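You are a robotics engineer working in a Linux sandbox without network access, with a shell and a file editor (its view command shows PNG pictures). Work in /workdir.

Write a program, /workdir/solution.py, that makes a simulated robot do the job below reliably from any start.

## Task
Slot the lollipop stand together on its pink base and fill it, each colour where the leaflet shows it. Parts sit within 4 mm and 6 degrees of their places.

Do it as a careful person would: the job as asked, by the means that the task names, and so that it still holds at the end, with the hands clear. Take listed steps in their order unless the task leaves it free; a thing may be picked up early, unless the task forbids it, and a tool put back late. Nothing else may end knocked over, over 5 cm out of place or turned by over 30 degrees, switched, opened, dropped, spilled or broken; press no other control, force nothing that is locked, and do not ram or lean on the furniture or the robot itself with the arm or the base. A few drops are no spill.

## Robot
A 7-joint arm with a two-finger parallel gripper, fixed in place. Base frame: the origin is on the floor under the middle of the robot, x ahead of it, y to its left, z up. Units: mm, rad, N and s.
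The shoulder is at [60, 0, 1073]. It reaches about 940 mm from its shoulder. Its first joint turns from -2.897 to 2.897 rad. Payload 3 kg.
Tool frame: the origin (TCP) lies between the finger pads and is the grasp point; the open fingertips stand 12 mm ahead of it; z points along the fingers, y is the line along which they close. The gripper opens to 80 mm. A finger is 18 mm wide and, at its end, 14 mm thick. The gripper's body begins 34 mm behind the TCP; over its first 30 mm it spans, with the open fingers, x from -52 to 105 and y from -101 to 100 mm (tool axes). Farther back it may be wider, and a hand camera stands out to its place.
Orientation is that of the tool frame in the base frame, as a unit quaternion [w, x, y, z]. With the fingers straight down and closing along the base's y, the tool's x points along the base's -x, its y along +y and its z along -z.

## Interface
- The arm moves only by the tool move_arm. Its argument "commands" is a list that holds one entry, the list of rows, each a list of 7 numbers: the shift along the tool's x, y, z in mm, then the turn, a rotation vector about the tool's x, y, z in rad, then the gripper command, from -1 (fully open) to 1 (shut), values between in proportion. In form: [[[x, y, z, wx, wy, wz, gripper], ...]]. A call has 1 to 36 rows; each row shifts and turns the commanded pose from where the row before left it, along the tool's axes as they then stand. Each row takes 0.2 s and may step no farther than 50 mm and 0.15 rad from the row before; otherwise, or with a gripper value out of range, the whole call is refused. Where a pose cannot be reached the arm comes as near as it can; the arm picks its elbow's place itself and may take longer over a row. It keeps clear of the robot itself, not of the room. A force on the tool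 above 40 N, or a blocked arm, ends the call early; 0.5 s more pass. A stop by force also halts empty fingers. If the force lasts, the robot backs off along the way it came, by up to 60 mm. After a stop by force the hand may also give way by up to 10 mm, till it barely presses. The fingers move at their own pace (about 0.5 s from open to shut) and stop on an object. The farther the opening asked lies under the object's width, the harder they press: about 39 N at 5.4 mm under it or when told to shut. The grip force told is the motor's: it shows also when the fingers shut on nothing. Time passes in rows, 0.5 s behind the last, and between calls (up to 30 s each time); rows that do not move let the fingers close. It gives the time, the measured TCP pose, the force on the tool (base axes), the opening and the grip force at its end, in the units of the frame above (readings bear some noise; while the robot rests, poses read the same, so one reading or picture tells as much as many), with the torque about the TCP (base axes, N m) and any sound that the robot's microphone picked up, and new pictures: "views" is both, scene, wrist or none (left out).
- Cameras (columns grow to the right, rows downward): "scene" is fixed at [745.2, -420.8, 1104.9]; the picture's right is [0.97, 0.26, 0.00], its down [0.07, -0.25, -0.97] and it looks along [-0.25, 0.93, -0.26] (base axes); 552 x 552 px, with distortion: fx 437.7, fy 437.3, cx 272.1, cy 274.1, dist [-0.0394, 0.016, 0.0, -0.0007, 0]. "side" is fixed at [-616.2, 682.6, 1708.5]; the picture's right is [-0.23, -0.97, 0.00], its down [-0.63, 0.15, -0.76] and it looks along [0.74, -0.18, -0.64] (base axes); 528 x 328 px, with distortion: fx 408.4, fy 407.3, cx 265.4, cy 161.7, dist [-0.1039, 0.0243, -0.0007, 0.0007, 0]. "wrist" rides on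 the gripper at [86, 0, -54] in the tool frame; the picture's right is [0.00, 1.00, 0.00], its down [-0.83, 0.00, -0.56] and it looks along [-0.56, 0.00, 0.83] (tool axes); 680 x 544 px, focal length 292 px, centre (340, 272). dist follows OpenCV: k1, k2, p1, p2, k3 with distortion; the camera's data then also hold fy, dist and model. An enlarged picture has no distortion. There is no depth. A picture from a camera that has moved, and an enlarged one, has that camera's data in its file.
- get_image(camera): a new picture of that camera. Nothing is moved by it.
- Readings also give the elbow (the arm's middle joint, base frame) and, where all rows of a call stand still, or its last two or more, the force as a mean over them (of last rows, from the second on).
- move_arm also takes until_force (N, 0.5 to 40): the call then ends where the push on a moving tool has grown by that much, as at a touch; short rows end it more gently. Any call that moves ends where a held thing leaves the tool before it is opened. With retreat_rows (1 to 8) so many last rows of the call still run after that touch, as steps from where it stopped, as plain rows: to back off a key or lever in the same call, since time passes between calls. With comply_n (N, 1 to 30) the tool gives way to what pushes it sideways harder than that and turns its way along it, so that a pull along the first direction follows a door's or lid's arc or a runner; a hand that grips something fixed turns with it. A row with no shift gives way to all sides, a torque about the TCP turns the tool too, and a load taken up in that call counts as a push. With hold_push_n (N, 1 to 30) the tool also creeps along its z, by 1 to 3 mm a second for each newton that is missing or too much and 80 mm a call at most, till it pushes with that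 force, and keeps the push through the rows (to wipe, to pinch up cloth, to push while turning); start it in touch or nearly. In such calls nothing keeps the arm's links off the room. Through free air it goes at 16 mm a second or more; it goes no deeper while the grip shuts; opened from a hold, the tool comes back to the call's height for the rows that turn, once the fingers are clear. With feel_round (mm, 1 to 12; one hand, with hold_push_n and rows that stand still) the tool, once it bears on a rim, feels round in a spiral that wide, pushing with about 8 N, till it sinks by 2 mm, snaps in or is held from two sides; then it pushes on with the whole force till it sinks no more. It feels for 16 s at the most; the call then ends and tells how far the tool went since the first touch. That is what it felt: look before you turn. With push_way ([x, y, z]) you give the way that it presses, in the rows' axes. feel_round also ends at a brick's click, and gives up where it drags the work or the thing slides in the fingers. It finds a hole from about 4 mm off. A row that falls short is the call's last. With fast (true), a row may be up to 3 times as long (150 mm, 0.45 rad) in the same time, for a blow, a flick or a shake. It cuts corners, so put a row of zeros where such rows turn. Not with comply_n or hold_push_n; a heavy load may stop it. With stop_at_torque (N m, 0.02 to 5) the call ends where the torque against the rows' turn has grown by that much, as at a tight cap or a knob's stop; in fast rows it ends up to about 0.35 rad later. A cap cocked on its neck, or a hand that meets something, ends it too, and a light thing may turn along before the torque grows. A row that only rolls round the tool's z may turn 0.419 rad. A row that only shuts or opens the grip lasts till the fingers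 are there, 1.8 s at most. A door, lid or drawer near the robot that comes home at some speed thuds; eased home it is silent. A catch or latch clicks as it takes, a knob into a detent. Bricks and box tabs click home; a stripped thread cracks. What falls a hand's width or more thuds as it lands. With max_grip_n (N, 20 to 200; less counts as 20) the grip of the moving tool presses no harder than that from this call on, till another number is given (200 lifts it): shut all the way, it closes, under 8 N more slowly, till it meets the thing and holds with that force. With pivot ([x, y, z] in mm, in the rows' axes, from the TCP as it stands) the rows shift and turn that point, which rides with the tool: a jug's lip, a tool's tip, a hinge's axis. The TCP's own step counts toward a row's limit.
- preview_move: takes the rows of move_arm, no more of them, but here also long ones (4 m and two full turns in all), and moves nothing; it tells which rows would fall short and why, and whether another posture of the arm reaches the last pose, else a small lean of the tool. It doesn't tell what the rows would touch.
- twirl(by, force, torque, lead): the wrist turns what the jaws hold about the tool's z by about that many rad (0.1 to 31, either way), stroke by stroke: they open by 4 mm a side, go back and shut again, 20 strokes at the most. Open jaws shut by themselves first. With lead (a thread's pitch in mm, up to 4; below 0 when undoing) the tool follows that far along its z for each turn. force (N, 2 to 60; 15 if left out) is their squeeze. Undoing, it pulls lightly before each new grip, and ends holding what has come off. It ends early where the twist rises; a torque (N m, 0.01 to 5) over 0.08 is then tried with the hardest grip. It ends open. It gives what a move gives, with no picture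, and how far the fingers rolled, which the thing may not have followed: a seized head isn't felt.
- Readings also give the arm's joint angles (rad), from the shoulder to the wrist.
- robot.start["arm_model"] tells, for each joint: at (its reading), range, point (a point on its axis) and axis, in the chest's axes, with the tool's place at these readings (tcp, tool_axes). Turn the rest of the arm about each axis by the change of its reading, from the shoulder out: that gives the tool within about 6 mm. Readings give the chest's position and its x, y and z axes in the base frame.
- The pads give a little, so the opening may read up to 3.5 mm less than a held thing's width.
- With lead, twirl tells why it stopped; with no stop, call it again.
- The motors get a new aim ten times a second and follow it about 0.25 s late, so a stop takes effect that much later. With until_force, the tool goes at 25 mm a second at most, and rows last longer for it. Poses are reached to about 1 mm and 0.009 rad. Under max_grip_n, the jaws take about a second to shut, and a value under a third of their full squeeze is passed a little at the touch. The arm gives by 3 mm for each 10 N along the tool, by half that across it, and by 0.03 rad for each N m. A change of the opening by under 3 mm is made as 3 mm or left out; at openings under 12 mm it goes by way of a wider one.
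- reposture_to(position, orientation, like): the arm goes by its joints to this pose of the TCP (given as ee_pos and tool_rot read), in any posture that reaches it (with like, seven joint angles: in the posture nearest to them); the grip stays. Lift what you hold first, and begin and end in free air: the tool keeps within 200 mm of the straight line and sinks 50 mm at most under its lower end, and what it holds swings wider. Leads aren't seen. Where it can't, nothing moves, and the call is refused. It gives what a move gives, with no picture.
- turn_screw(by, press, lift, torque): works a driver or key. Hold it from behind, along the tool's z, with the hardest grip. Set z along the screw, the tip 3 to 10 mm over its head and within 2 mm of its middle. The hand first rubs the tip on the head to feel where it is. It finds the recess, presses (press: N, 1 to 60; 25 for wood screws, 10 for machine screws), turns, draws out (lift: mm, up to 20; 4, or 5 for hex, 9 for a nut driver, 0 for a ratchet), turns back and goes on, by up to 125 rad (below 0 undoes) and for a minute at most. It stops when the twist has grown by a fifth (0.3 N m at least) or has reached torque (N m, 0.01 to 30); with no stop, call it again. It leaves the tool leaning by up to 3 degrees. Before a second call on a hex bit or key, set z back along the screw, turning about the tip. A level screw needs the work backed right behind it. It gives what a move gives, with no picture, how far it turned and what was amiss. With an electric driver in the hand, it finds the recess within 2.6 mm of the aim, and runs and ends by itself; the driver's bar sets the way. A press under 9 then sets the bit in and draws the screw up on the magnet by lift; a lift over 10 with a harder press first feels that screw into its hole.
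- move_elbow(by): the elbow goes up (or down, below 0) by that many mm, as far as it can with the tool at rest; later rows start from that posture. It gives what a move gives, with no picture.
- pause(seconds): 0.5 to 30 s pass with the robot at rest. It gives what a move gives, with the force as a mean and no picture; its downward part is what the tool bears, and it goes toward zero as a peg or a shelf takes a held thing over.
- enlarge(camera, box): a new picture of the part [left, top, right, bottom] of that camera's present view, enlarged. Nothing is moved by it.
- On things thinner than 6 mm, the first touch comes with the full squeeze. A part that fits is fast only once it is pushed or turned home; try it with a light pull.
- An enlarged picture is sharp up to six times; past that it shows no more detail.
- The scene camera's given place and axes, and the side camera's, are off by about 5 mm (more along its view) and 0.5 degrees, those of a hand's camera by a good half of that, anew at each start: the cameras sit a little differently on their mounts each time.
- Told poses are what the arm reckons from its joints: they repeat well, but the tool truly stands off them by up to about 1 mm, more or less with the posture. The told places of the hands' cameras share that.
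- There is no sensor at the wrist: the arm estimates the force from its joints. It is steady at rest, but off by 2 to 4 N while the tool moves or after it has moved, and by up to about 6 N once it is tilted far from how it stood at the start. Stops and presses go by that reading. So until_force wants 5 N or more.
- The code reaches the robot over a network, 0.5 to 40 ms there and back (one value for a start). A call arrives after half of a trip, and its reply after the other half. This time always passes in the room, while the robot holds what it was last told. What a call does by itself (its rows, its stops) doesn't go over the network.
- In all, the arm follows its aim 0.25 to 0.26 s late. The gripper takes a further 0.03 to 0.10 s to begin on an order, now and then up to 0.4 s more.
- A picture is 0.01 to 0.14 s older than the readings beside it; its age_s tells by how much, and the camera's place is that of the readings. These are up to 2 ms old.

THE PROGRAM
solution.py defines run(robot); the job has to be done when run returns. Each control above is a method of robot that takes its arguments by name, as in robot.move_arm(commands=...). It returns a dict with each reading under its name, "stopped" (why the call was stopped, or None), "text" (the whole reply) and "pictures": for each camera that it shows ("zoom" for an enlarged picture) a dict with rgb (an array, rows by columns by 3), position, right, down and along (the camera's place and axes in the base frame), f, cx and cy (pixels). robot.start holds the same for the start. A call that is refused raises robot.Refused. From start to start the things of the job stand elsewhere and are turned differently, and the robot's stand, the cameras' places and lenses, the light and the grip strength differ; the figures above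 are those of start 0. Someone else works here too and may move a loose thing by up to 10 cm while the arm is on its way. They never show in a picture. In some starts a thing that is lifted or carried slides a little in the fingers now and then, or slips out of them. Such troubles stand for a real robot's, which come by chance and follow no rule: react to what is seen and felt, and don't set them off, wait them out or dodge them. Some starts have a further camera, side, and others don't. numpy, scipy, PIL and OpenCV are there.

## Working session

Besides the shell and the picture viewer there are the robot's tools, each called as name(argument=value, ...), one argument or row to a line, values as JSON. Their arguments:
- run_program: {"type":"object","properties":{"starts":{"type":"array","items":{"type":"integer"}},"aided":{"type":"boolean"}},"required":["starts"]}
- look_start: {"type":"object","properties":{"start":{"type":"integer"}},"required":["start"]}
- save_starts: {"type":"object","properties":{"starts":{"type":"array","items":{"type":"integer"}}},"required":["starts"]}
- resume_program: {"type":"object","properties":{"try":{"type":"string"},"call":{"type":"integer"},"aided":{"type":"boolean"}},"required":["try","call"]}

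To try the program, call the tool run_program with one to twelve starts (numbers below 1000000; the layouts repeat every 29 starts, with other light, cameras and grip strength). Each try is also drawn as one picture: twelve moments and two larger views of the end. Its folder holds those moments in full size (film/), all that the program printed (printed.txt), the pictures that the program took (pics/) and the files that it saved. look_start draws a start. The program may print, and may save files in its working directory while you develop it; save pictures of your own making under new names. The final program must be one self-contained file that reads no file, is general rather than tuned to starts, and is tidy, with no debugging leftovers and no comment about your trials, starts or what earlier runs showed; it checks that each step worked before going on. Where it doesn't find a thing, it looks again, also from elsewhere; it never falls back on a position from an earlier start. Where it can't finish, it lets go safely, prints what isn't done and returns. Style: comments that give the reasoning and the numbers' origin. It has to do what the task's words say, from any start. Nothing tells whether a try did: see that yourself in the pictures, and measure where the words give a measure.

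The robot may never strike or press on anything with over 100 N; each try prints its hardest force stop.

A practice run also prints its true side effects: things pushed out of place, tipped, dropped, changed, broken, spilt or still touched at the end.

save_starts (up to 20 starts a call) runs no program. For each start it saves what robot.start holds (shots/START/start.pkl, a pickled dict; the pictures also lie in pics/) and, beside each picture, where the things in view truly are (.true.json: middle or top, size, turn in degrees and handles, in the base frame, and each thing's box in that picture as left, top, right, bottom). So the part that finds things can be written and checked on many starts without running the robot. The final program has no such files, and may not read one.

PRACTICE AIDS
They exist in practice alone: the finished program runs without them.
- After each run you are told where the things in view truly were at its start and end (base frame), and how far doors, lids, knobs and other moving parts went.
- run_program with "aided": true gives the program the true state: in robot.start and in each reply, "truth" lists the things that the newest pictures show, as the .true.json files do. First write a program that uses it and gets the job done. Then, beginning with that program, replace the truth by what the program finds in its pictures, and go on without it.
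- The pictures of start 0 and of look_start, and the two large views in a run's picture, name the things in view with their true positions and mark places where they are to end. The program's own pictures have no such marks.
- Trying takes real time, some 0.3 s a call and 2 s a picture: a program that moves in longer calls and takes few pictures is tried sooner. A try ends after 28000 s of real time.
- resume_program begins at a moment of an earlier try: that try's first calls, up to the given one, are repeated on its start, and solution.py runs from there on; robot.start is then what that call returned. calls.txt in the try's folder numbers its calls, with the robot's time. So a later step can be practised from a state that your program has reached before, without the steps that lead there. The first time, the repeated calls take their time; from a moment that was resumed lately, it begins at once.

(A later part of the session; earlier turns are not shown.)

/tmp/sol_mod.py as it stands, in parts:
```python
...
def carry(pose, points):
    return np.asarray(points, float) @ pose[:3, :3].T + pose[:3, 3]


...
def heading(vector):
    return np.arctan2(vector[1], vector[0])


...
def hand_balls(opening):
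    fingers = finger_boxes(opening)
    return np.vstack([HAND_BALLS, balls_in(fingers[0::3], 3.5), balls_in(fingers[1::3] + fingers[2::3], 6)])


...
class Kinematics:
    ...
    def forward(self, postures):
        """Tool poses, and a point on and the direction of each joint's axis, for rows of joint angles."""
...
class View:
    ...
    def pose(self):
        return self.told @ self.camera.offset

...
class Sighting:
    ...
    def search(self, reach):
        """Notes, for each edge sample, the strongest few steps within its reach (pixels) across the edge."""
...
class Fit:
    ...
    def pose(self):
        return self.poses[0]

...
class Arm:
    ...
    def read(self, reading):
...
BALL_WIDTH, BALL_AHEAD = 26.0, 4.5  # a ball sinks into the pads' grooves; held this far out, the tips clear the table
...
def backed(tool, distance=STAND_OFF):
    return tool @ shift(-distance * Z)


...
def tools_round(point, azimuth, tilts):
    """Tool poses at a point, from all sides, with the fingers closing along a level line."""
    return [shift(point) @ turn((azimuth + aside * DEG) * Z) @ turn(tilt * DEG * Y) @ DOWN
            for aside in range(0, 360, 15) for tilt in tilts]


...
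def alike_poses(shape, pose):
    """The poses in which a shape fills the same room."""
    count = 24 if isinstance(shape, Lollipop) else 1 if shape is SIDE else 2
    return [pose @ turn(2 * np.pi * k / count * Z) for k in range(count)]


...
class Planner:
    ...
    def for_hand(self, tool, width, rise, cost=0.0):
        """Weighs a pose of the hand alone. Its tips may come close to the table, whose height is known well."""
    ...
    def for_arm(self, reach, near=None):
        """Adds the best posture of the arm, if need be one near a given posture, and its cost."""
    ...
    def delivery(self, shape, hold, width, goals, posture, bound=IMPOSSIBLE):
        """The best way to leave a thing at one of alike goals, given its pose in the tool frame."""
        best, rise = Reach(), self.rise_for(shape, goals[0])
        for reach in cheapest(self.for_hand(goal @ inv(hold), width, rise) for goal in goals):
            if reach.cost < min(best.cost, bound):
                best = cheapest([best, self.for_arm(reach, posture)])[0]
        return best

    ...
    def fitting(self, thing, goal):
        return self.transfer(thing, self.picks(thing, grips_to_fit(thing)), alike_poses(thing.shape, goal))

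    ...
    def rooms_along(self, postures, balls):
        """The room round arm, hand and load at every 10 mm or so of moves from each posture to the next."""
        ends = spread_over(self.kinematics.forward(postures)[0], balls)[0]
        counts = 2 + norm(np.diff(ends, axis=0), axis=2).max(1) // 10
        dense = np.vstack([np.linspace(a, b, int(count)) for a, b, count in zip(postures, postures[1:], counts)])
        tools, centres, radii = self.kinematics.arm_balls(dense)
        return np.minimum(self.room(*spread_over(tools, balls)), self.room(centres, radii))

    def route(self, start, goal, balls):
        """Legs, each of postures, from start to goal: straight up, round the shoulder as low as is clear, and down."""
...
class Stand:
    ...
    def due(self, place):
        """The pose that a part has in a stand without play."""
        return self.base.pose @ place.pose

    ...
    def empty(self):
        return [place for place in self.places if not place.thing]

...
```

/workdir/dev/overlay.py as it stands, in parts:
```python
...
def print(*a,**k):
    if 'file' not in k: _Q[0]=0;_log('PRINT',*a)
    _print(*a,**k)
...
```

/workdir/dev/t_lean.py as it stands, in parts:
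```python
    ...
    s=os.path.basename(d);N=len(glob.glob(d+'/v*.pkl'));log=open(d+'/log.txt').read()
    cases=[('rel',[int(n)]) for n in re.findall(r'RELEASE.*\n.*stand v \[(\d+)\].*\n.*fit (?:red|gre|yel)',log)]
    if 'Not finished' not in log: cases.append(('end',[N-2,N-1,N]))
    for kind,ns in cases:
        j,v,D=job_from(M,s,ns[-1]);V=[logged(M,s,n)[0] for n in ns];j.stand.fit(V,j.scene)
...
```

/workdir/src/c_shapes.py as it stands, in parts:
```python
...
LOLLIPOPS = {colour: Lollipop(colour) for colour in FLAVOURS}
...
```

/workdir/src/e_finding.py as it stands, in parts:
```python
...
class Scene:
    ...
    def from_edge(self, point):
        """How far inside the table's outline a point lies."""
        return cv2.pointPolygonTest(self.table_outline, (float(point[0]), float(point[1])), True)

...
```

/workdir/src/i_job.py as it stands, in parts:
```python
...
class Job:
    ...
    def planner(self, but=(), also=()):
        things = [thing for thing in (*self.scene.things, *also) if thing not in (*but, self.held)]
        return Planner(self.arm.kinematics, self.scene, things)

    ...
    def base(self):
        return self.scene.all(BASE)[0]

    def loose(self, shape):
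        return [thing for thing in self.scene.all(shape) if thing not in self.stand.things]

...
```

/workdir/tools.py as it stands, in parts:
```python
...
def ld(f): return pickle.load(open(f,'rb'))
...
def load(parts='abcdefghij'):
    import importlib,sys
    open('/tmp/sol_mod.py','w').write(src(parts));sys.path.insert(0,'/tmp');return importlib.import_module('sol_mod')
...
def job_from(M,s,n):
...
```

```bash
cd /workdir && python3 - <<'EOF'
import re,glob,pickle,numpy as np
# tilt history of seated lollipops over time
for s in ('53','80','70'):
    d=f'/workdir/runs/034_start{s}'
    log=open(d+'/log.txt').read()
    vt={}
    for l in log.split('\n'):
        m=re.search(r'^ *(\d+) c.* v \[?(\d+)',l)
        if m: vt[int(m.group(2))]=int(m.group(1))
    H={}
    for f in sorted(glob.glob(d+'/v*.pkl')):
        n=int(f[-7:-4])
        if n not in vt: continue
        D=pickle.load(open(f,'rb'))
        for t in D['truth']:
            if 'lolli' in t['name'] and t['tilt']<9 and abs(t['centre'][2]-881)<1.5:
                key=next((k for k in H if np.linalg.norm(np.subtract(k,t['centre']))<15),None)
                if key is None: key=tuple(t['centre']);H[key]=[]
                e=(t['tilt'],tuple(t['centre'][:2]),t.get('turn'))
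                if not H[key] or H[key][-1][1]!=e: H[key].append((vt[n],e))
    print(s)
    for k in H: print('  ',[(a,b[0],*[int(x) for x in b[1]]) for a,b in H[k]][:30])
print(D['truth'][0])
EOF
```

```text
53
   [(374, 0, 528, 306), (380, 4, 530, 308), (420, 5, 531, 308), (611, 5, 531, 304), (618, 5, 532, 304), (624, 5, 532, 305), (859, 6, 533, 306), (865, 7, 533, 306)]
   [(420, 0, 490, 348), (426, 3, 493, 349), (484, 4, 493, 349), (490, 7, 491, 352), (859, 6, 492, 351)]
   [(484, 0, 453, 389), (490, 5, 456, 390), (538, 6, 456, 389), (611, 7, 457, 388), (865, 5, 449, 390)]
   [(795, 1, 418, 355)]
80
   [(555, 1, 515, 355), (555, 1, 516, 355), (561, 5, 518, 356), (613, 5, 518, 357), (665, 5, 519, 357), (717, 5, 519, 356), (771, 6, 521, 355), (778, 7, 521, 355), (839, 7, 521, 354), (846, 7, 521, 355), (946, 5, 518, 357)]
   [(613, 0, 476, 393), (620, 4, 477, 395), (659, 5, 477, 395), (839, 5, 478, 395), (839, 5, 477, 395)]
   [(659, 1, 435, 431), (665, 5, 436, 433), (723, 5, 435, 434), (771, 6, 435, 434), (771, 6, 434, 435), (839, 7, 434, 435)]
70
   [(360, 0, 607, 314), (367, 5, 608, 317), (506, 5, 607, 317), (544, 5, 607, 318), (550, 6, 607, 318), (772, 5, 609, 316)]
   [(407, 0, 567, 353), (413, 4, 568, 354), (500, 5, 568, 355), (593, 5, 569, 354), (599, 5, 568, 355), (640, 5, 569, 354), (647, 5, 568, 355)]
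   [(500, 0, 526, 392), (506, 5, 528, 394), (640, 5, 528, 393), (647, 5, 529, 393), (789, 5, 527, 394)]
{'name': 'stand base', 'centre': [561.0, 348.0, 752.0], 'size': [236.0, 156.0, 24.0], 'yaw': -44.0, 'tilt': 0, 'foot_top_z': [740.0, 764.0]}
```

```bash
cd /workdir && sed -n 113,126p runs/034_start77/log.txt | cut -c1-200; sed -n 142,153p runs/034_start77/log.txt | cut -c1-200; grep -n "" runs/034_start77/calls.txt | sed -n 212,226p | cut -c1-200; echo; grep -B8 -A22 "673 c441" runs/034_start79/log.txt | cut -c1-190
```

```text
  327 c207 TAKE green lollipop [305.7 315.3 753.9] cost 1.3 gap 40 rise 50 z [ 3.6 -4.6 -8.1] cpu 57
  335 c212     fit green  1 v [56] sup 0.85 col 0.97 n 74 d [ 0.9 -1.2 -0.6] [-0.8 -0.7  0.2] err [-0.  -1.5  0.3] 81
  335 c212     fit green  1 v [56] sup 0.85 col 0.97 n 74 d [ 0.1 -0.1 -0.3] [-0.7 -0.6 -0. ] err [-0.  -1.5  0.6] 81
  337 c214     fit green  1 v [57] sup 0.83 col 1.00 n 72 d [0.1 0.3 0.4] [-0. -0. -0.] err [ 0.  -1.2  0.9] 81
  337 c214     fit green  1 v [57] sup 0.83 col 1.00 n 72 d [ 0.1 -0.1  0.1] [-0.5 -0.4 -0. ] err [ 0.1 -1.2  1. ] 81
  342 c220     held green  v 60 sup 0.70 first 1.00/2 slid [ 1.1  0.5 -1.2] [ 0.1 -0.6 -0.4] err [ 0.5 -0.6  0.9] 81 op 25.2
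  342 c220 SEAT green lollipop in the back rail
  347 c222    ! move_arm stopped in row 8: the held thing left the tool {'heard': 'thud'} [-0.8, -1.2, -1.6] 0.0
  347 c222 PRINT Trying again: the green lollipop has slipped out
  347 c222 LOOK AGAIN
  348 c223    ! move_arm  {'heard': 'thud, thud, thud, thud'} [-0.4, -0.9, -1.3] 80.1
  364 c232     stand v [61, 62, 63] share 0.98 n 4072 d [-1.1  0.1 -0.5] l[-0.1 -0.   0. ]t0 r[ 0.2  0.  -0. ]t0 f[-0.2 -0.2 -0. ]t0 b[ 0.3  0.1 -0. ]t0
  364 c232     fit leafle 1 v [61, 62, 63] sup 1.00 col 1.00 n 180 d [ 0.3  0.5 -0.9] [-0.   0.2 -0. ] err
  364 c232     fit panel  1 v [61, 62, 63] sup 0.88 col 0.95 n 503 d [-0.4  0.6 -0.8] [-0.2  0.6 -0.1] err
  489 c307 TAKE green lollipop [686.8 365.3 754. ] cost 2.1 gap 40 rise 50 z [ 4.3  1.4 -8.9] cpu 64
  501 c313     fit green  1 v [82] sup 0.96 col 0.99 n 72 d [ 1.5 -1.1  0.2] [-0.1  0.4  0.1] err [ 1.2 -0.9  1.5] 81
  501 c313     fit green  1 v [82] sup 0.96 col 0.99 n 72 d [-0.  -0.   0.3] [-0.   0.1 -0. ] err [ 1.2 -0.8  1.4] 81
  504 c315     fit green  1 v [83] sup 0.89 col 0.95 n 72 d [0.1 0.4 0.3] [-0.1  0.3  0.1] err [ 1.3 -0.5  1.8] 81
  504 c315     fit green  1 v [83] sup 1.00 col 0.95 n 72 d [-0.1 -0.   0.5] [-0.1  0.3 -0. ] err [ 1.3 -0.5  1.7] 81
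  508 c321     held green  v 86 sup 0.82 first 0.93/2 slid [0.2 0.7 0.5] [-0.2  0.4 -0.1] err [ 1.5 -0.9  0.6] 82 op 25.2
  508 c321 SEAT green lollipop in the back rail
  514 c323    ! move_arm stopped in row 11: the held thing left the tool {'heard': 'thud'} [0.6, -1.4, -1.1] 0.0
  514 c323 PRINT Trying again: the green lollipop has slipped out
  514 c323 LOOK AGAIN
  541 c338     stand v [87, 88, 89] share 0.94 n 3344 d [-1.  -0.2 -0.6] l[-0.2  0.   0. ]t0 r[-0.  0.  0.]t0 f[-0.1 -0.3  0. ]t0 b[ 0.1 -0.  -0. ]t0
  541 c338     fit leafle 1 v [87, 88, 89] sup 0.30 col 1.00 n 332 d [0.  0.3 0.7] [ 0.  -0.1  0.1] err [-1.1  0.6  0.7] 0
212:212 334.8 s get_image
213:213 337.4 s move_arm
214:214 337.4 s get_image
215:215 339.1 s move_arm
216:216 340.2 s move_arm
217:217 342.3 s move_arm
218:218 342.3 s get_image
219:219 342.4 s enlarge
220:220 342.4 s enlarge
221:221 344.9 s move_arm
222:222 346.8 s move_arm
223:223 348.1 s move_arm
224:224 351.2 s move_arm
225:225 354.3 s move_arm
226:226 354.3 s get_image

  652 c426 RELEASE [-2.2 -0.7  0.3]
  656 c430     stand v [130] share 0.97 n 1047 d [-0.2  0.9 -0.3] l[-0.  -0.3  0. ]t0 r[-0.  -0.2  0. ]t0 f[ 0.2  0.2 -0. ]t0 b[-0.   0.3  0.1]t0
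  656 c430     fit green  1 v [130] sup 0.65 col 0.86 n 63 d [-0.3  1.4 -0.3] [-2.3  1.   0. ] err [ 0.  -0.8  1.3] 5
  656 c430 TAKE yellow lollipop [755.5  -1.1 754.7] cost 1.6 gap 40 rise 50 z [ 5.7 -1.2 -8.1] cpu 88
  672 c440     fit yellow 1 v [131] sup 0.18 col 0.67 n 74 d [ 0.7 -0.6  0.1] [-0.   0.  -1.9] err [-16.    5.2   0.9] 81
  672 c440     fit yellow 1 v [131] sup 0.20 col 0.90 n 74 d [ 2.5 -1.3  0.1] [ -0.1  -0.3 -13.9] err [-12.5   6.6   0.5] 81
  672 c440     fit yellow 1 v [131] sup 0.07 col 0.71 n 74 d [-1.  -1.8  5.3] [-0.1  4.6 -7.8] err [-17.2   5.1   7. ] 81
  672 c440     fit yellow 1 v [131] sup 0.06 col 0.85 n 74 d [0.6 1.5 0.2] [-0.1 -0.2 -7.3] err [-15.5   7.9   0.6] 81
  673 c441 PRINT Trying again: the yellow lollipop is not where it was
  673 c441 LOOK AGAIN
  697 c454     stand v [131, 132, 133, 134] share 0.94 n 1143 d [ 0.4  2.3 -0.8] l[ 0.1  0.  -0. ]t0 r[-0.  0. -0.]t0 f[0.1 0.4 0.1]t0 b[-0.4 -0.1 -0.1]t0
  697 c454     fit leafle 1 v [131, 132, 133, 134] sup 0.97 col 1.00 n 131 d [ 1.9  0.7 -0.7] [ 0.3 -0.5 -0.3] err
  697 c454     fit panel  1 v [131, 132, 133, 134] sup 0.00 col 0.00 n 0 d [0. 0. 0.] [0. 0. 0.] err
  697 c454     fit drille 1 v [131, 132, 133, 134] sup 0.78 col 0.89 n 603 d [ 0.3  0.9 -0.4] [-0.1 -0.3 -0.2] err
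  697 c454     fit red lo 1 v [131, 132, 133, 134] sup 0.81 col 0.95 n 267 d [-0.5  0.5  0.5] [ 0.1 -0.3 -0.1] err [ 0.8 -1.   2.2] 81
  697 c454     fit yellow 1 v [131, 132, 133, 134] sup 0.16 col 0.66 n 280 d [ 1.7 -3.1  1.5] [-0.1  0.4 -1.2] err [-15.    2.6   2.4] 81
  697 c454     fit yellow 1 v [131, 132, 133, 134] sup 0.46 col 0.64 n 28 d [0.6 1.5 2.3] [-1.8  2.3 -0. ] err [-74.3 -12.4 -44. ] 7
  697 c454 found 15 missing [] cpu 90
  697 c454 TAKE red lollipop [729.5 110.1 754.4] cost 3.2 gap 40 rise 50 z [-3.6 -2.7 -8.9] cpu 90
  704 c458     fit red lo 1 v [135] sup 0.87 col 0.97 n 72 d [0.6 1.2 0.6] [-0.3  0.9 -0.2] err [ 1.8 -0.3  2. ] 81
  704 c458     fit red lo 1 v [135] sup 0.87 col 0.97 n 72 d [-0.1 -0.1  0.7] [-0.3  0.9 -0. ] err [ 1.8 -0.3  2. ] 81
  706 c460     fit red lo 1 v [136] sup 0.87 col 0.97 n 72 d [-0.2  0.1  0.1] [ 0.  -0.1  0. ] err [ 1.7 -0.2  2. ] 81
  706 c460     fit red lo 1 v [136] sup 0.87 col 0.97 n 72 d [-0.1 -0.   0.6] [-0.1  0.4 -0. ] err [ 1.6 -0.3  2. ] 81
  711 c466     held red lo v 139 sup 0.59 first 0.78/2 slid [ 0.7 -1.2 -0.5] [0.2 0.3 0.4] err [0.9 0.1 0.9] 81 op 25.8
  711 c466 SEAT red lollipop in the front rail
  727 c477     held red lo v 142 sup 0.62 first 0.76/2 slid [-0.2  0.3  0.2] [-0.1  0.   0.1] err [ 0.3 -1.5  1. ] 0 op 25.8
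  727 c477     stand v [140] share 0.94 n 448 d [-0.4  0.3 -0.3] l[-0.3 -0.1 -0. ]t0 r[-0.1  0.  -0. ]t0 f[0.  0.5 0.1]t0 b[-0.1  0.4  0.5]t0
  729 c481     held red lo v 145 sup 0.72 first 0.86/2 slid [ 0.3 -0.3 -0.1] [ 0.1 -0.2  0. ] err [-0.3 -2.1  1.5] 0 op 25.8
  729 c481     stand v [143] share 0.96 n 533 d [-0.5  0.1 -0.1] l[-0.   0.1 -0. ]t0 r[ 0.3 -0.   0. ]t0 f[0.5 0.6 0.2]t0 b[0.7 0.  0.7]t0
  731 c483   hover 0 [-0.1 -0.6 21.6] F [-1.9  0.   0.4]
  734 c484    ! move_arm stopped in row 14: TOUCH {} [-2.4, -1.3, 2.8] 25.8
  734 c487     held red lo v 148 sup 0.76 first 0.83/2 slid [-0.1 -0.1 -0.1] [-0.2  0.8 -0.1] err [ 0.2 -2.   1.5] 0 op 25.8
```

```bash
cd /workdir && grep -B14 -A3 "no clear way" runs/034_start53/log.txt | grep -v "fit .* v \[[0-9]*, " | cut -c1-190; echo; grep -B6 "in the way" runs/034_start70/log.txt | cut -c1-200; cat tools.py
```

```text
  603 c416    repost [-9.8 -7.5 11.7  2.4  5.6  6.6 -9.1] [ 19.4   5.7 -17.8  22.3 -20.2  -4.  -25.4]
  611 c423     held yellow v 131 sup 0.97 first 0.97/2 slid [-0.1  0.5 -0.2] [ 0.3 -0.  -0.3] err [-0.4  0.8  1. ] 1 op 25.2
  611 c423     stand v [129] share 0.95 n 739 d [-0.8  1.1  0.1] l[-0.1 -0.1  0. ]t0 r[-0.   0.1  0. ]t0 f[-0.2  0.6 -0.1]t0 b[-0.1  0.4  0.2]t0
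  613 c427     held yellow v 134 sup 0.87 first 0.87/2 slid [-0.3 -0.4 -0.2] [-0.1  0.1  0.1] err [0.9 0.2 1.4] 0 op 25.2
  613 c427     stand v [132] share 0.95 n 692 d [-0.   1.7  0.5] l[-0.1  0.1  0. ]t0 r[ 0.  -0.1  0. ]t0 f[-0.1  0.4 -0.1]t0 b[-0.   0.2  0.3]t0
  614 c428   hover 0 [ 0.  -0.7 22.3] F [-0.4 -0.5  1.2]
  618 c429    ! move_arm stopped in row 14: TOUCH {} [-0.4, -0.1, 2.8] 25.2
  618 c432     held yellow v 137 sup 0.63 first 0.95/2 slid [0.5 0.4 0.1] [-0.  -0.7 -0. ] err [0.2 0.6 1.3] 0 op 25.2
  618 c432     stand v [135] share 0.94 n 541 d [-0.3  1.8  0.4] l[-0.2 -0.   0. ]t0 r[-0.4 -0.2 -0. ]t0 f[ 0.4  0.7 -0.1]t0 b[0.7 0.  0.3]t0
  618 c432   lower [-0.2 -0.2  2. ] F [-0.2 -0.4  2.8]
  620 c433 RELEASE [-1.2  0.1  0.5]
  624 c437     stand v [138] share 0.97 n 788 d [-0.5  1.4  0.1] l[ 0.  -0.2  0. ]t0 r[ 0.1 -0.2 -0. ]t0 f[0.3 0.4 0.1]t0 b[0.1 0.4 0.3]t0
  624 c437     fit yellow 1 v [138] sup 0.69 col 0.83 n 63 d [-0.7 -0.   0.5] [-0.3  0.8 -0. ] err [-0.6  0.6  1.6] 5
  624 c437 TAKE red lollipop [601.4  48.4 754.1] cost 4.1 gap 33 rise 50 z [-3.3  3.1 -8.9] cpu 66
  626 c438 PRINT Trying again: there is no clear way
  626 c438 LOOK AGAIN
  634 c441    repost [ 10.8   5.6 -11.5   0.4   3.8  -4.3  -1.7] [ 16.6  -1.9  -8.2  25.8 -15.3   6.1 -17.6]
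  662 c455     stand v [139, 140, 141] share 0.96 n 3408 d [ 0.   0.4 -0.1] l[-0.  0. -0.]t0 r[-0.1 -0.  -0. ]t0 f[0.1 0.3 0. ]t0 b[-0.   0.3  0. ]t0
--
  679 c466     held red lo v 145 sup 0.85 first 1.00/2 slid [ 0.7 -0.7 -0.6] [ 0.3  0.1 -0.2] err [-0.9  0.9 -0.9] 81 op 25.2
  695 c476     held red lo v 147 sup 0.58 first 1.00/2 slid [ 0.2  0.5 -0.6] [ 0.  -0.   0.1] err [ 0.9 -0.2 -0.1] 81 op 25.2
  702 c478    ! move_arm stopped in row 23: TOUCH {} [-1.2, -0.9, 1.0] 25.2
  702 c479 RELEASE [-0.3 -0.6  0.8]
  707 c482 laid True
  707 c482 TAKE red lollipop [572.9  45.9 752.7] cost 1.5 gap 40 rise 50 z [ 2.4 -3.8 -8.9] cpu 72
  717 c487     fit red lo 1 v [148] sup 0.87 col 0.98 n 72 d [-0.3  1.3  1.5] [-0.4 -0.2 -0. ] err [0.3 0.6 1.3] 81
  717 c487     fit red lo 1 v [148] sup 0.83 col 0.98 n 72 d [ 0.  -0.1  0.6] [-0.3 -0.2  0. ] err [0.3 0.6 1.4] 81
  719 c489     fit red lo 1 v [149] sup 0.65 col 0.96 n 72 d [-0.1  0.1  0.2] [ 0.1  0.  -0.2] err [0.3 0.7 1.6] 81
  719 c489     fit red lo 1 v [149] sup 0.62 col 0.97 n 72 d [ 0.  -0.1  0.6] [-0.1 -0.1  0. ] err [0.3 0.6 1.6] 81
  719 c489     fit red lo 1 v [149] sup 0.61 col 0.98 n 72 d [-0.1  0.1  0.2] [ 0.1  0.1 -0.2] err [0.3 0.7 1.6] 81
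  719 c489     fit red lo 1 v [149] sup 0.65 col 0.96 n 72 d [ 0.  -0.   0.6] [-0.1 -0.1  0. ] err [0.3 0.6 1.6] 81
  724 c495     held red lo v 152 sup 0.55 first 1.00/2 slid [ 0.5 -0.9 -0.4] [ 0.2 -0.   0.3] err [0.5 0.7 0.7] 81 op 25.2
  724 c495 SEAT red lollipop in the front rail
  724 c495 PRINT Trying again: there is no clear way
  726 c499     held red lo v 155 sup 0.56 first 1.00/2 slid [ 0.2  0.1 -0.2] [ 0.  0. -0.] err [0.8 0.3 1.2] 81 op 25.2
  732 c501    ! move_arm stopped in row 23: TOUCH {} [0.5, 1.0, 1.7] 25.2
  733 c502 RELEASE [0.3 1.1 1.8]

  413 c286 TAKE green lollipop [617.5 118.3 754.3] cost 1.7 gap 40 rise 60 z [ 0.5  5.9 -8.1] cpu 59
  430 c295     fit green  1 v [90] sup 0.82 col 0.89 n 74 d [-6.3 -1.9 -0.1] [0.1 0.2 8.4] err [ 0.5 -0.1  1.4] 81
  430 c295     fit green  1 v [90] sup 0.82 col 0.89 n 74 d [-0.  0.  0.] [0.2 0.1 0.1] err [ 0.5 -0.1  1.4] 81
  433 c297     fit green  1 v [91] sup 1.00 col 0.91 n 72 d [ 0.2 -0.1  0. ] [ 0.3  0.1 -0.2] err [ 0.6 -0.2  1.3] 81
  433 c297     fit green  1 v [91] sup 1.00 col 0.91 n 72 d [-0.   0.1  0. ] [0.5 0.2 0. ] err [ 0.6 -0.2  1.3] 81
  434 c298    ! move_arm stopped in row 3: TOUCH {} [-0.8, 1.0, 0.0] 40.2
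  435 c299 PRINT Trying again: something is in the way to the green lollipop
import pickle,json,glob,numpy as np
def truth(s):
    th={}
    for f in sorted(glob.glob(f'/workdir/shots/{s}/pics/*.true.json')):
        for t in json.load(open(f))['things']:
            th[(t['name'],tuple(t.get('centre',t.get('top',[]))))]=t
    return [t for k,t in sorted(th.items())]
def start(s):
    return pickle.load(open(f'/workdir/shots/{s}/start.pkl','rb'))
def montage(files,out,cols=3,scale=1.0):
    import cv2
    ims=[cv2.imread(f) if isinstance(f,str) else f for f in files]
    ims=[cv2.resize(i,None,fx=scale,fy=scale,interpolation=cv2.INTER_AREA if scale<1 else cv2.INTER_CUBIC) if scale!=1 else i for i in ims]
    h=max(i.shape[0] for i in ims);w=max(i.shape[1] for i in ims)
    cols=min(cols,len(ims))
    W=np.zeros((h*((len(ims)+cols-1)//cols),w*cols,3),np.uint8)
    for k,i in enumerate(ims): W[(k//cols)*h:(k//cols)*h+i.shape[0],(k%cols)*w:(k%cols)*w+i.shape[1]]=i
    cv2.imwrite(out,W)
def proj(P,X):
    d=np.asarray(X,float)-P['position'];z=d@P['along']
    return np.stack([P['cx']+P['f']*(d@P['right'])/z,P['cy']+P['f']*(d@P['down'])/z],-1)
def rectify(P,o,a,b,ra,rb,k,grid=10):
    import cv2
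    A,B=np.meshgrid(np.arange(ra[0],ra[1],1/k),np.arange(rb[1],rb[0],-1/k))
    uv=(proj(P,o+A[...,None]*a+B[...,None]*b)-.5).astype(np.float32)
    im=cv2.remap(P['rgb'][...,::-1].copy(),uv[...,0],uv[...,1],cv2.INTER_CUBIC)
    if grid:
        ov=im.copy()
        for x in range(int(np.ceil(ra[0]/grid))*grid,int(ra[1]),grid):
            u=int(round((x-ra[0])*k));cv2.line(ov,(u,0),(u,im.shape[0]),(255,0,0),1)
            if x%(2*grid)==0:
                for t in(im,ov):cv2.putText(t,str(x),(u-8,10),0,.35,(0,255,255),1)
        for y in range(int(np.ceil(rb[0]/grid))*grid,int(rb[1]),grid):
            v=int(round((rb[1]-y)*k));cv2.line(ov,(0,v),(im.shape[1],v),(255,0,0),1)
            if y%(2*grid)==0:
                for t in(im,ov):cv2.putText(t,str(y),(0,v+3),0,.35,(0,255,255),1)
        im=cv2.addWeighted(im,.75,ov,.25,0)
    return im
def ld(f): return pickle.load(open(f,'rb'))
def src(parts='abcde'):
    return ''.join(open(f).read() for f in sorted(glob.glob('/workdir/src/*.py')) if f.split('/')[-1][0] in parts)
def load(parts='abcdefghij'):
    import importlib,sys
    open('/tmp/sol_mod.py','w').write(src(parts));sys.path.insert(0,'/tmp');return importlib.import_module('sol_mod')
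def overlay(M,view,things,scale=1):
    import cv2
    im=cv2.resize(np.ascontiguousarray(view.raw[...,::-1]),None,fx=scale,fy=scale,interpolation=cv2.INTER_CUBIC)
    for t in things:
        s=M.Sighting(view,t.shape,t.pose,M.boxes_of(things,[t]))
        for p,o in zip(s.pixels,s.on_outline): cv2.circle(im,tuple(np.int32(((p+.5)*scale-.5)*16)),14,(0,0,0) if o else (255,0,255),-1,cv2.LINE_AA,4)
    return im
def run_dir(s): return sorted(glob.glob(f'/workdir/runs/*_start{s}'))[-1] if '_' not in str(s) else f'/workdir/runs/{s}'
def logged(M,s,n):
    import cv2
    D=ld(f'{run_dir(s)}/v{n:03d}.pkl');cam=M.Camera();cam.gains,cam.offset=D['gains'],D['offset']
    v=M.View(dict(D['pic'],rgb=cv2.imdecode(D['png'],1)),cam,M.moved(D['tool'],[M.PALM]+M.finger_boxes(D['opening'])))
    sh={x.name:x for x in [M.BASE,M.SIDE,M.RAIL,M.CARD,M.HOLDER,M.BLOCK,M.LEAFLET,*M.LOLLIPOPS.values()]}
    th=[M.Thing(sh[a],p) for a,p,h in D['things']];D['held']=next((t for t,x in zip(th,D['things']) if x[2]),None)
    return v,th,D
def job_from(M,s,n):
    v,th,D=logged(M,s,n)
    class R: start=globals()['start'](0);Refused=Exception
    j=M.Job(R);j.scene.things=th;j.scene.table_height=D['h'];j.scene.table_outline=D['outline']
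    j.arm.posture=D['posture'];j.arm.tool=j.arm.aim=D['tool'];j.arm.camera=v.camera;j.arm.opening=D['opening']
    j.stand=M.Stand(j.base,(['green','red','yellow'],['red','yellow','green']))
    for p in j.stand.places:
        for t in j.scene.all(p.shape):
            if M.norm(t.middle-M.Thing(p.shape,j.stand.due(p)).middle)<10 and t is not D['held']: p.thing=t
    if D['held']: j.held=D['held'];j.hold=M.inv(D['tool'])@j.held.pose
    return j,v,D
def lib_job(M,s):
    D=ld('/workdir/dev/scenes.pkl')[s]
    class R: start=globals()['start'](0);Refused=Exception
    sh={x.name:x for x in [M.BASE,M.SIDE,M.RAIL,M.CARD,M.HOLDER,M.BLOCK,M.LEAFLET,*M.LOLLIPOPS.values()]}
    j=M.Job(R);j.scene.things=[M.Thing(sh[a],p) for a,p in D['things']];j.scene.table_height=D['h'];j.scene.table_outline=D['outline']
    j.stand=M.Stand(j.base,(['green','red','yellow'],['red','yellow','green']));return j
```

```bash
cd /workdir && cat > /tmp/t1.py <<'EOF'
import sys;sys.path.insert(0,'/workdir')
from tools import *
np.set_printoptions(precision=1,suppress=True,linewidth=200)
M=load();from sol_mod import *
j,v,D=job_from(M,'034_start77',60)
p=j.stand.empty()[0];print(p.name)
drop=j.planner().delivery(p.shape,j.hold,26,alike_poses(p.shape,j.stand.due(p)),j.arm.posture)
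balls=np.vstack([hand_balls(25),np.c_[carry(j.hold,p.shape.balls[:,:3]),p.shape.balls[:,3]]])
print(j.arm.tool[:3,3],j.scene.from_edge(j.arm.tool[:3,3]))
for leg in j.planner().route(j.arm.posture,drop.laden,balls):
    T=j.arm.kinematics.forward(leg)[0]
    print([(t[:3,3].round().tolist(),round(j.scene.from_edge(t[:3,3]))) for t in T])
for n in (138,152):
    j,v,D=job_from(M,'034_start53',n)
    print(n,j.arm.posture,j.arm.tool[:3,3])
    pl=j.planner()
    print(pl.rooms_along([j.arm.posture]*2,hand_balls(round(j.arm.opening))))
    if n==152:
        p=j.stand.empty()[0]
        drop=pl.delivery(p.shape,j.hold,26,alike_poses(p.shape,j.stand.due(p)),j.arm.posture);print(drop.cost,drop.laden)
    else:
        t=j.loose(LOLLIPOPS['red'])[0];pl=j.planner([t]);r=pl.fitting(t,j.stand.due(j.stand.empty()[0]));print(r.cost,r.empty)
EOF
OMP_NUM_THREADS=1 python3 /tmp/t1.py; grep -h "held thing left" runs/0[23]*/log.txt | wc -l;  grep "held thing left" runs/0[23]*/log.txt | cut -c1-150
```

```text
green lollipop in the back rail
[304.7 315.3 807.8] 33.61497802491499
[([305.0, 316.0, 847.0], 34), ([305.0, 316.0, 885.0], 34), ([305.0, 316.0, 924.0], 35), ([305.0, 316.0, 962.0], 35)]
[([318.0, 338.0, 963.0], 59), ([330.0, 360.0, 963.0], 84)]
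[([342.0, 383.0, 963.0], 108), ([354.0, 405.0, 963.0], 132)]
[([366.0, 428.0, 963.0], 157), ([377.0, 451.0, 963.0], 181)]
[([387.0, 473.0, 963.0], 204), ([397.0, 496.0, 963.0], 228)]
138 [ 2.2  0.7 -1.5  2.4 -2.2 -0.2 -3.2] [416.3 314.9 917.9]
[41.1 41.1]
4.122198086646663 [-0.   0.6  0.   1.9  0.3  1.1  0.5]
152 [ 0.2  0.4 -0.1  2.3 -1.1  0.4 -1. ] [571.1  49.1 808. ]
[50.3 50.3]
1.0510459342832228 [ 2.2  0.4 -1.4  2.5 -2.5  0.2 -3.2]
33
runs/021_start2/log.txt:  217 c144    ! move_arm stopped in row 6: the held thing left the tool {} [-1.3, -0.7, 1.4] 0.0
runs/021_start2/log.txt:  452 c308    ! move_arm stopped in row 6: the held thing left the tool {'heard': 'thud'} [-0.5, 3.1, 0.2] 0.0
runs/022_start1/log.txt:  172 c108    ! move_arm stopped in row 6: the held thing left the tool {} [0.5, 0.3, -0.1] 0.0
runs/022_start1/log.txt:  485 c311    ! move_arm stopped in row 7: the held thing left the tool {'heard': 'thud'} [1.1, 0.7, 0.5] 0.0
runs/024_start5/log.txt:   68 c33     ! move_arm stopped in row 5: the held thing left the tool {} [0.4, 0.0, -2.6] 0.0
runs/026_start12/log.txt:  123 c61     ! move_arm stopped in row 2: the held thing left the tool {'heard': 'thud'} [-0.8, -1.2, 4.4] 0.0
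runs/026_start16/log.txt:  354 c193    ! move_arm stopped in row 3: the held thing left the tool {} [-1.1, -1.0, 2.4] 0.0
runs/026_start16/log.txt:  717 c393    ! move_arm stopped in row 3: the held thing left the tool {'stops so far': '1, the hardest at 40 N'} [-0.5, 0.3
runs/026_start16/log.txt:  807 c443    ! move_arm stopped in row 5: the held thing left the tool {'stops so far': '1, the hardest at 40 N'} [-0.7, -0.
runs/026_start17/log.txt:  489 c301    ! move_arm stopped in row 8: the held thing left the tool {'heard': 'thud'} [1.2, 0.1, -0.8] 0.0
runs/027_start1/log.txt:  210 c124    ! move_arm stopped in row 7: the held thing left the tool {} [0.4, -0.7, -0.1] 0.0
runs/027_start2/log.txt:  408 c260    ! move_arm stopped in row 4: the held thing left the tool {'heard': 'thud, thud'} [-3.0, 1.2, -0.1] 0.0
runs/027_start22/log.txt:  304 c186    ! move_arm stopped in row 6: the held thing left the tool {'heard': 'thud'} [-0.6, 0.1, 1.2] 0.0
runs/027_start6/log.txt:  228 c139    ! move_arm stopped in row 7: the held thing left the tool {} [-0.4, 1.7, -1.8] 0.0
runs/027_start6/log.txt:  647 c414    ! move_arm stopped in row 9: the held thing left the tool {'heard': 'thud'} [-0.4, 0.0, -0.2] 0.0
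runs/032_start16/log.txt:  698 c453    ! move_arm stopped in row 4: the held thing left the tool {} [-3.3, 1.4, -0.5] 0.0
runs/032_start28/log.txt:  891 c512    ! move_arm stopped in row 4: the held thing left the tool {} [-0.3, -0.7, -1.6] 0.0
runs/032_start30/log.txt:   73 c34     ! move_arm stopped in row 7: the held thing left the tool {} [2.2, 0.1, -0.4] 0.0
runs/032_start41/log.txt:  406 c255    ! move_arm stopped in row 9: the held thing left the tool {'heard': 'thud'} [1.1, -2.5, -2.3] 0.0
runs/032_start41/log.txt:  517 c314    ! move_arm stopped in row 13: the held thing left the tool {} [0.1, -1.9, -0.9] 0.0
runs/032_start52/log.txt:  195 c104    ! move_arm stopped in row 5: the held thing left the tool {} [-0.9, -0.4, -0.5] 0.0
runs/033_start45/log.txt:  102 c52     ! move_arm stopped in row 7: the held thing left the tool {} [-1.0, -0.9, 0.0] 0.0
runs/033_start45/log.txt:  268 c151    ! move_arm stopped in row 7: the held thing left the tool {} [0.3, 0.2, 0.2] 0.0
runs/033_start45/log.txt:  316 c179    ! move_arm stopped in row 7: the held thing left the tool {'heard': 'thud'} [0.0, -0.1, 0.1] 0.0
runs/033_start45/log.txt:  560 c345    ! move_arm stopped in row 5: the held thing left the tool {'heard': 'thud'} [-0.9, 0.3, 1.6] 0.0
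runs/033_start51/log.txt:  148 c74     ! move_arm stopped in row 12: the held thing left the tool {} [1.2, 0.5, 0.9] 0.0
runs/034_start104/log.txt:  288 c170    ! move_arm stopped in row 7: the held thing left the tool {} [-1.5, 0.5, -0.7] 0.0
runs/034_start104/log.txt:  337 c198    ! move_arm stopped in row 7: the held thing left the tool {'heard': 'thud'} [-0.7, -1.5, -2.5] 0.0
runs/034_start104/log.txt:  696 c468    ! move_arm stopped in row 13: the held thing left the tool {'heard': 'thud'} [-2.6, 0.1, -1.6] 0.0
runs/034_start69/log.txt:  849 c546    ! move_arm stopped in row 6: the held thing left the tool {'heard': 'thud'} [-0.2, 2.0, -1.8] 0.0
runs/034_start77/log.txt:  347 c222    ! move_arm stopped in row 8: the held thing left the tool {'heard': 'thud'} [-0.8, -1.2, -1.6] 0.0
runs/034_start77/log.txt:  514 c323    ! move_arm stopped in row 11: the held thing left the tool {'heard': 'thud'} [0.6, -1.4, -1.1] 0.0
runs/034_start80/log.txt:  375 c207    ! move_arm stopped in row 9: the held thing left the tool {'heard': 'thud'} [-0.2, 0.0, 0.4] 0.0
```

```bash
cd /workdir && grep -E "stand v" runs/034_start53/log.txt | sed -n '$p' | cut -c1-60; grep -B8 "841 c573 TOUCHUP yellow" runs/034_start53/log.txt | head -3 | cut -c1-80;  grep -B20 "987 c639 TOUCHUP" runs/034_start80/log.txt | grep "stand v" | cut -c1-80; cat > /tmp/t2.py <<'EOF'
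import sys;sys.path.insert(0,'/workdir')
from tools import *
np.set_printoptions(precision=1,suppress=True,linewidth=200)
M=load();from sol_mod import *
for s,n in (('034_start53',185),('034_start80',190)):
    j,v,D=job_from(M,s,n)
    for place in j.stand.places[5:]:
        planner, lean = j.planner([place.thing]), j.stand.lean(place)
        out=[]
        for axis, way in enumerate(j.base.pose[:3, :2].T):
            a=[];b=[]
            for tool in tools_round(place.thing.pose[:3, 3] - lean[axis] / 2 * way, heading(way), range(0, 61, 12)):
                askew = 1 - abs(tool[:3, 1] @ way)
                if askew < 0.15:
                    reach = planner.for_hand(backed(tool, BALL_AHEAD), BALL_WIDTH + abs(lean[axis]), 0, 10 * askew)
                    a.append(reach.cost);b.append(planner.for_arm(reach, j.arm.posture).cost)
            out.append((round(min(a),1),round(min(b),1)))
        print(s,place.name,lean,out)
EOF
OMP_NUM_THREADS=1 python3 /tmp/t2.py
```

```text
 1004 c669     stand v [196, 197, 198] share 0.96 n 3252 d [
  841 c573     stand v [174, 175, 176] share 0.96 n 3304 d [-0.3  0.5  0.1] l[ 0
  841 c573     fit card 1 v [174, 175, 176] sup 0.81 col 0.71 n 626 d [-0.6 -0.4
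  841 c573     fit yellow 1 v [174, 175, 176] sup 0.68 col 0.75 n 126 d [ 2.5 -0
  940 c607     stand v [181] share 0.99 n 174 d [-0.3  1.1 -0.6] l[ 0.1  0.5 -0.
  946 c612     stand v [182] share 0.87 n 798 d [-0.6  1.7 -0.6] l[ 0.1 -0.1  0.
  987 c639     stand v [184, 185, 186, 187] share 0.96 n 3238 d [-0.   0.8 -0.2]
034_start53 yellow lollipop in the back rail [5.6 6.1] [(np.float64(0.0), np.float64(0.3)), (1000.0, 1000.0)]
034_start53 red lollipop in the back rail [-3.4  7. ] [(np.float64(0.0), np.float64(0.2)), (1000.0, 1000.0)]
034_start53 green lollipop in the back rail [-5.7 -0.2] [(np.float64(0.3), np.float64(0.7)), (1000.0, 1000.0)]
034_start53 green lollipop in the front rail [6.2 7. ] [(np.float64(0.1), np.float64(0.9)), (np.float64(1.5), np.float64(1.9))]
034_start53 yellow lollipop in the front rail [1.7 6.8] [(np.float64(0.0), np.float64(1.0)), (1000.0, 1000.0)]
034_start53 red lollipop in the front rail [0.3 5.8] [(np.float64(0.0), np.float64(1.0)), (np.float64(1.6), np.float64(2.3))]
034_start80 yellow lollipop in the back rail [-0.1  5.1] [(np.float64(0.0), np.float64(0.2)), (1000.0, 1000.0)]
034_start80 red lollipop in the back rail [-0.9  7. ] [(np.float64(0.0), np.float64(0.2)), (1000.0, 1000.0)]
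034_start80 green lollipop in the back rail [-5.9  4.1] [(np.float64(0.0), np.float64(0.3)), (1000.0, 1000.0)]
034_start80 green lollipop in the front rail [-0.5  6.6] [(np.float64(0.0), np.float64(1.0)), (np.float64(1.5), np.float64(2.2))]
034_start80 yellow lollipop in the front rail [-0.2  5.2] [(np.float64(0.0), np.float64(1.1)), (1000.0, 1000.0)]
034_start80 red lollipop in the front rail [0.5 6.7] [(np.float64(0.1), np.float64(1.1)), (np.float64(1.7), np.float64(2.2))]
```

```bash
cd /workdir && python3 - <<'EOF'
import re,glob,collections
for r in ('026','027','028','029','030','031','032'):
    c=collections.Counter()
    for f in glob.glob(f'/workdir/runs/{r}_start*/log.txt'):
        m=re.search(r' END (.*)',open(f).read())
        if m:
            for a,t in eval(m.group(1)):
                if a in('red','yel','gre'): c[t]+=1
    print(r,sorted(c.items()))
EOF
OMP_NUM_THREADS=1 timeout 500 python3 - <<'EOF'
import sys,os,re;sys.path.insert(0,'/workdir')
from tools import *
np.set_printoptions(precision=1,suppress=True,linewidth=200)
# true sideways offset just after release (from truth centres, rounded to 1 mm)
for r in ('032','033','034'):
    xs=[];ys=[]
    for d in glob.glob(f'/workdir/runs/{r}_start*'):
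        log=open(d+'/log.txt').read()
        for n in re.findall(r'RELEASE.*\n.*stand v \[(\d+)\].*\n.*fit (?:red|gre|yel)',log):
            D=ld(f'{d}/v{int(n):03d}.pkl');tr=D['truth']
            tcp=D['tool'][:3,3]+64*D['tool'][:3,2]
            l=min((t for t in tr if 'lolli' in t['name']),key=lambda t:np.linalg.norm(t['centre']-tcp+[0,0,32]))
            rails=[t for t in tr if 'rail' in t['name'] and abs(t['centre'][2]+40-l['centre'][2])<3]
            if not rails: continue
            B=next(p for a,p,h in D['things'] if a=='base')
            o=np.subtract(l['centre'],rails[0]['centre'])@B[:3,:2]
            xs.append((o[0]+28)%56-28);ys.append(o[1])
    print(r,len(xs),'x mean %.2f sd %.2f'%(np.mean(xs),np.std(xs)),'y %.2f %.2f'%(np.mean(ys),np.std(ys)))
EOF
```

```text
026 [(3, 1), (4, 2), (5, 23), (6, 2), (7, 1)]
027 [(4, 2), (5, 54), (6, 5), (7, 4)]
028 []
029 []
030 []
031 []
032 [(4, 1), (5, 54), (6, 6), (7, 6), (82, 1)]
032 67 x mean 0.11 sd 0.96 y 2.78 1.06
033 24 x mean 0.03 sd 1.09 y 2.20 2.30
034 71 x mean 0.16 sd 0.75 y 2.89 0.50
```

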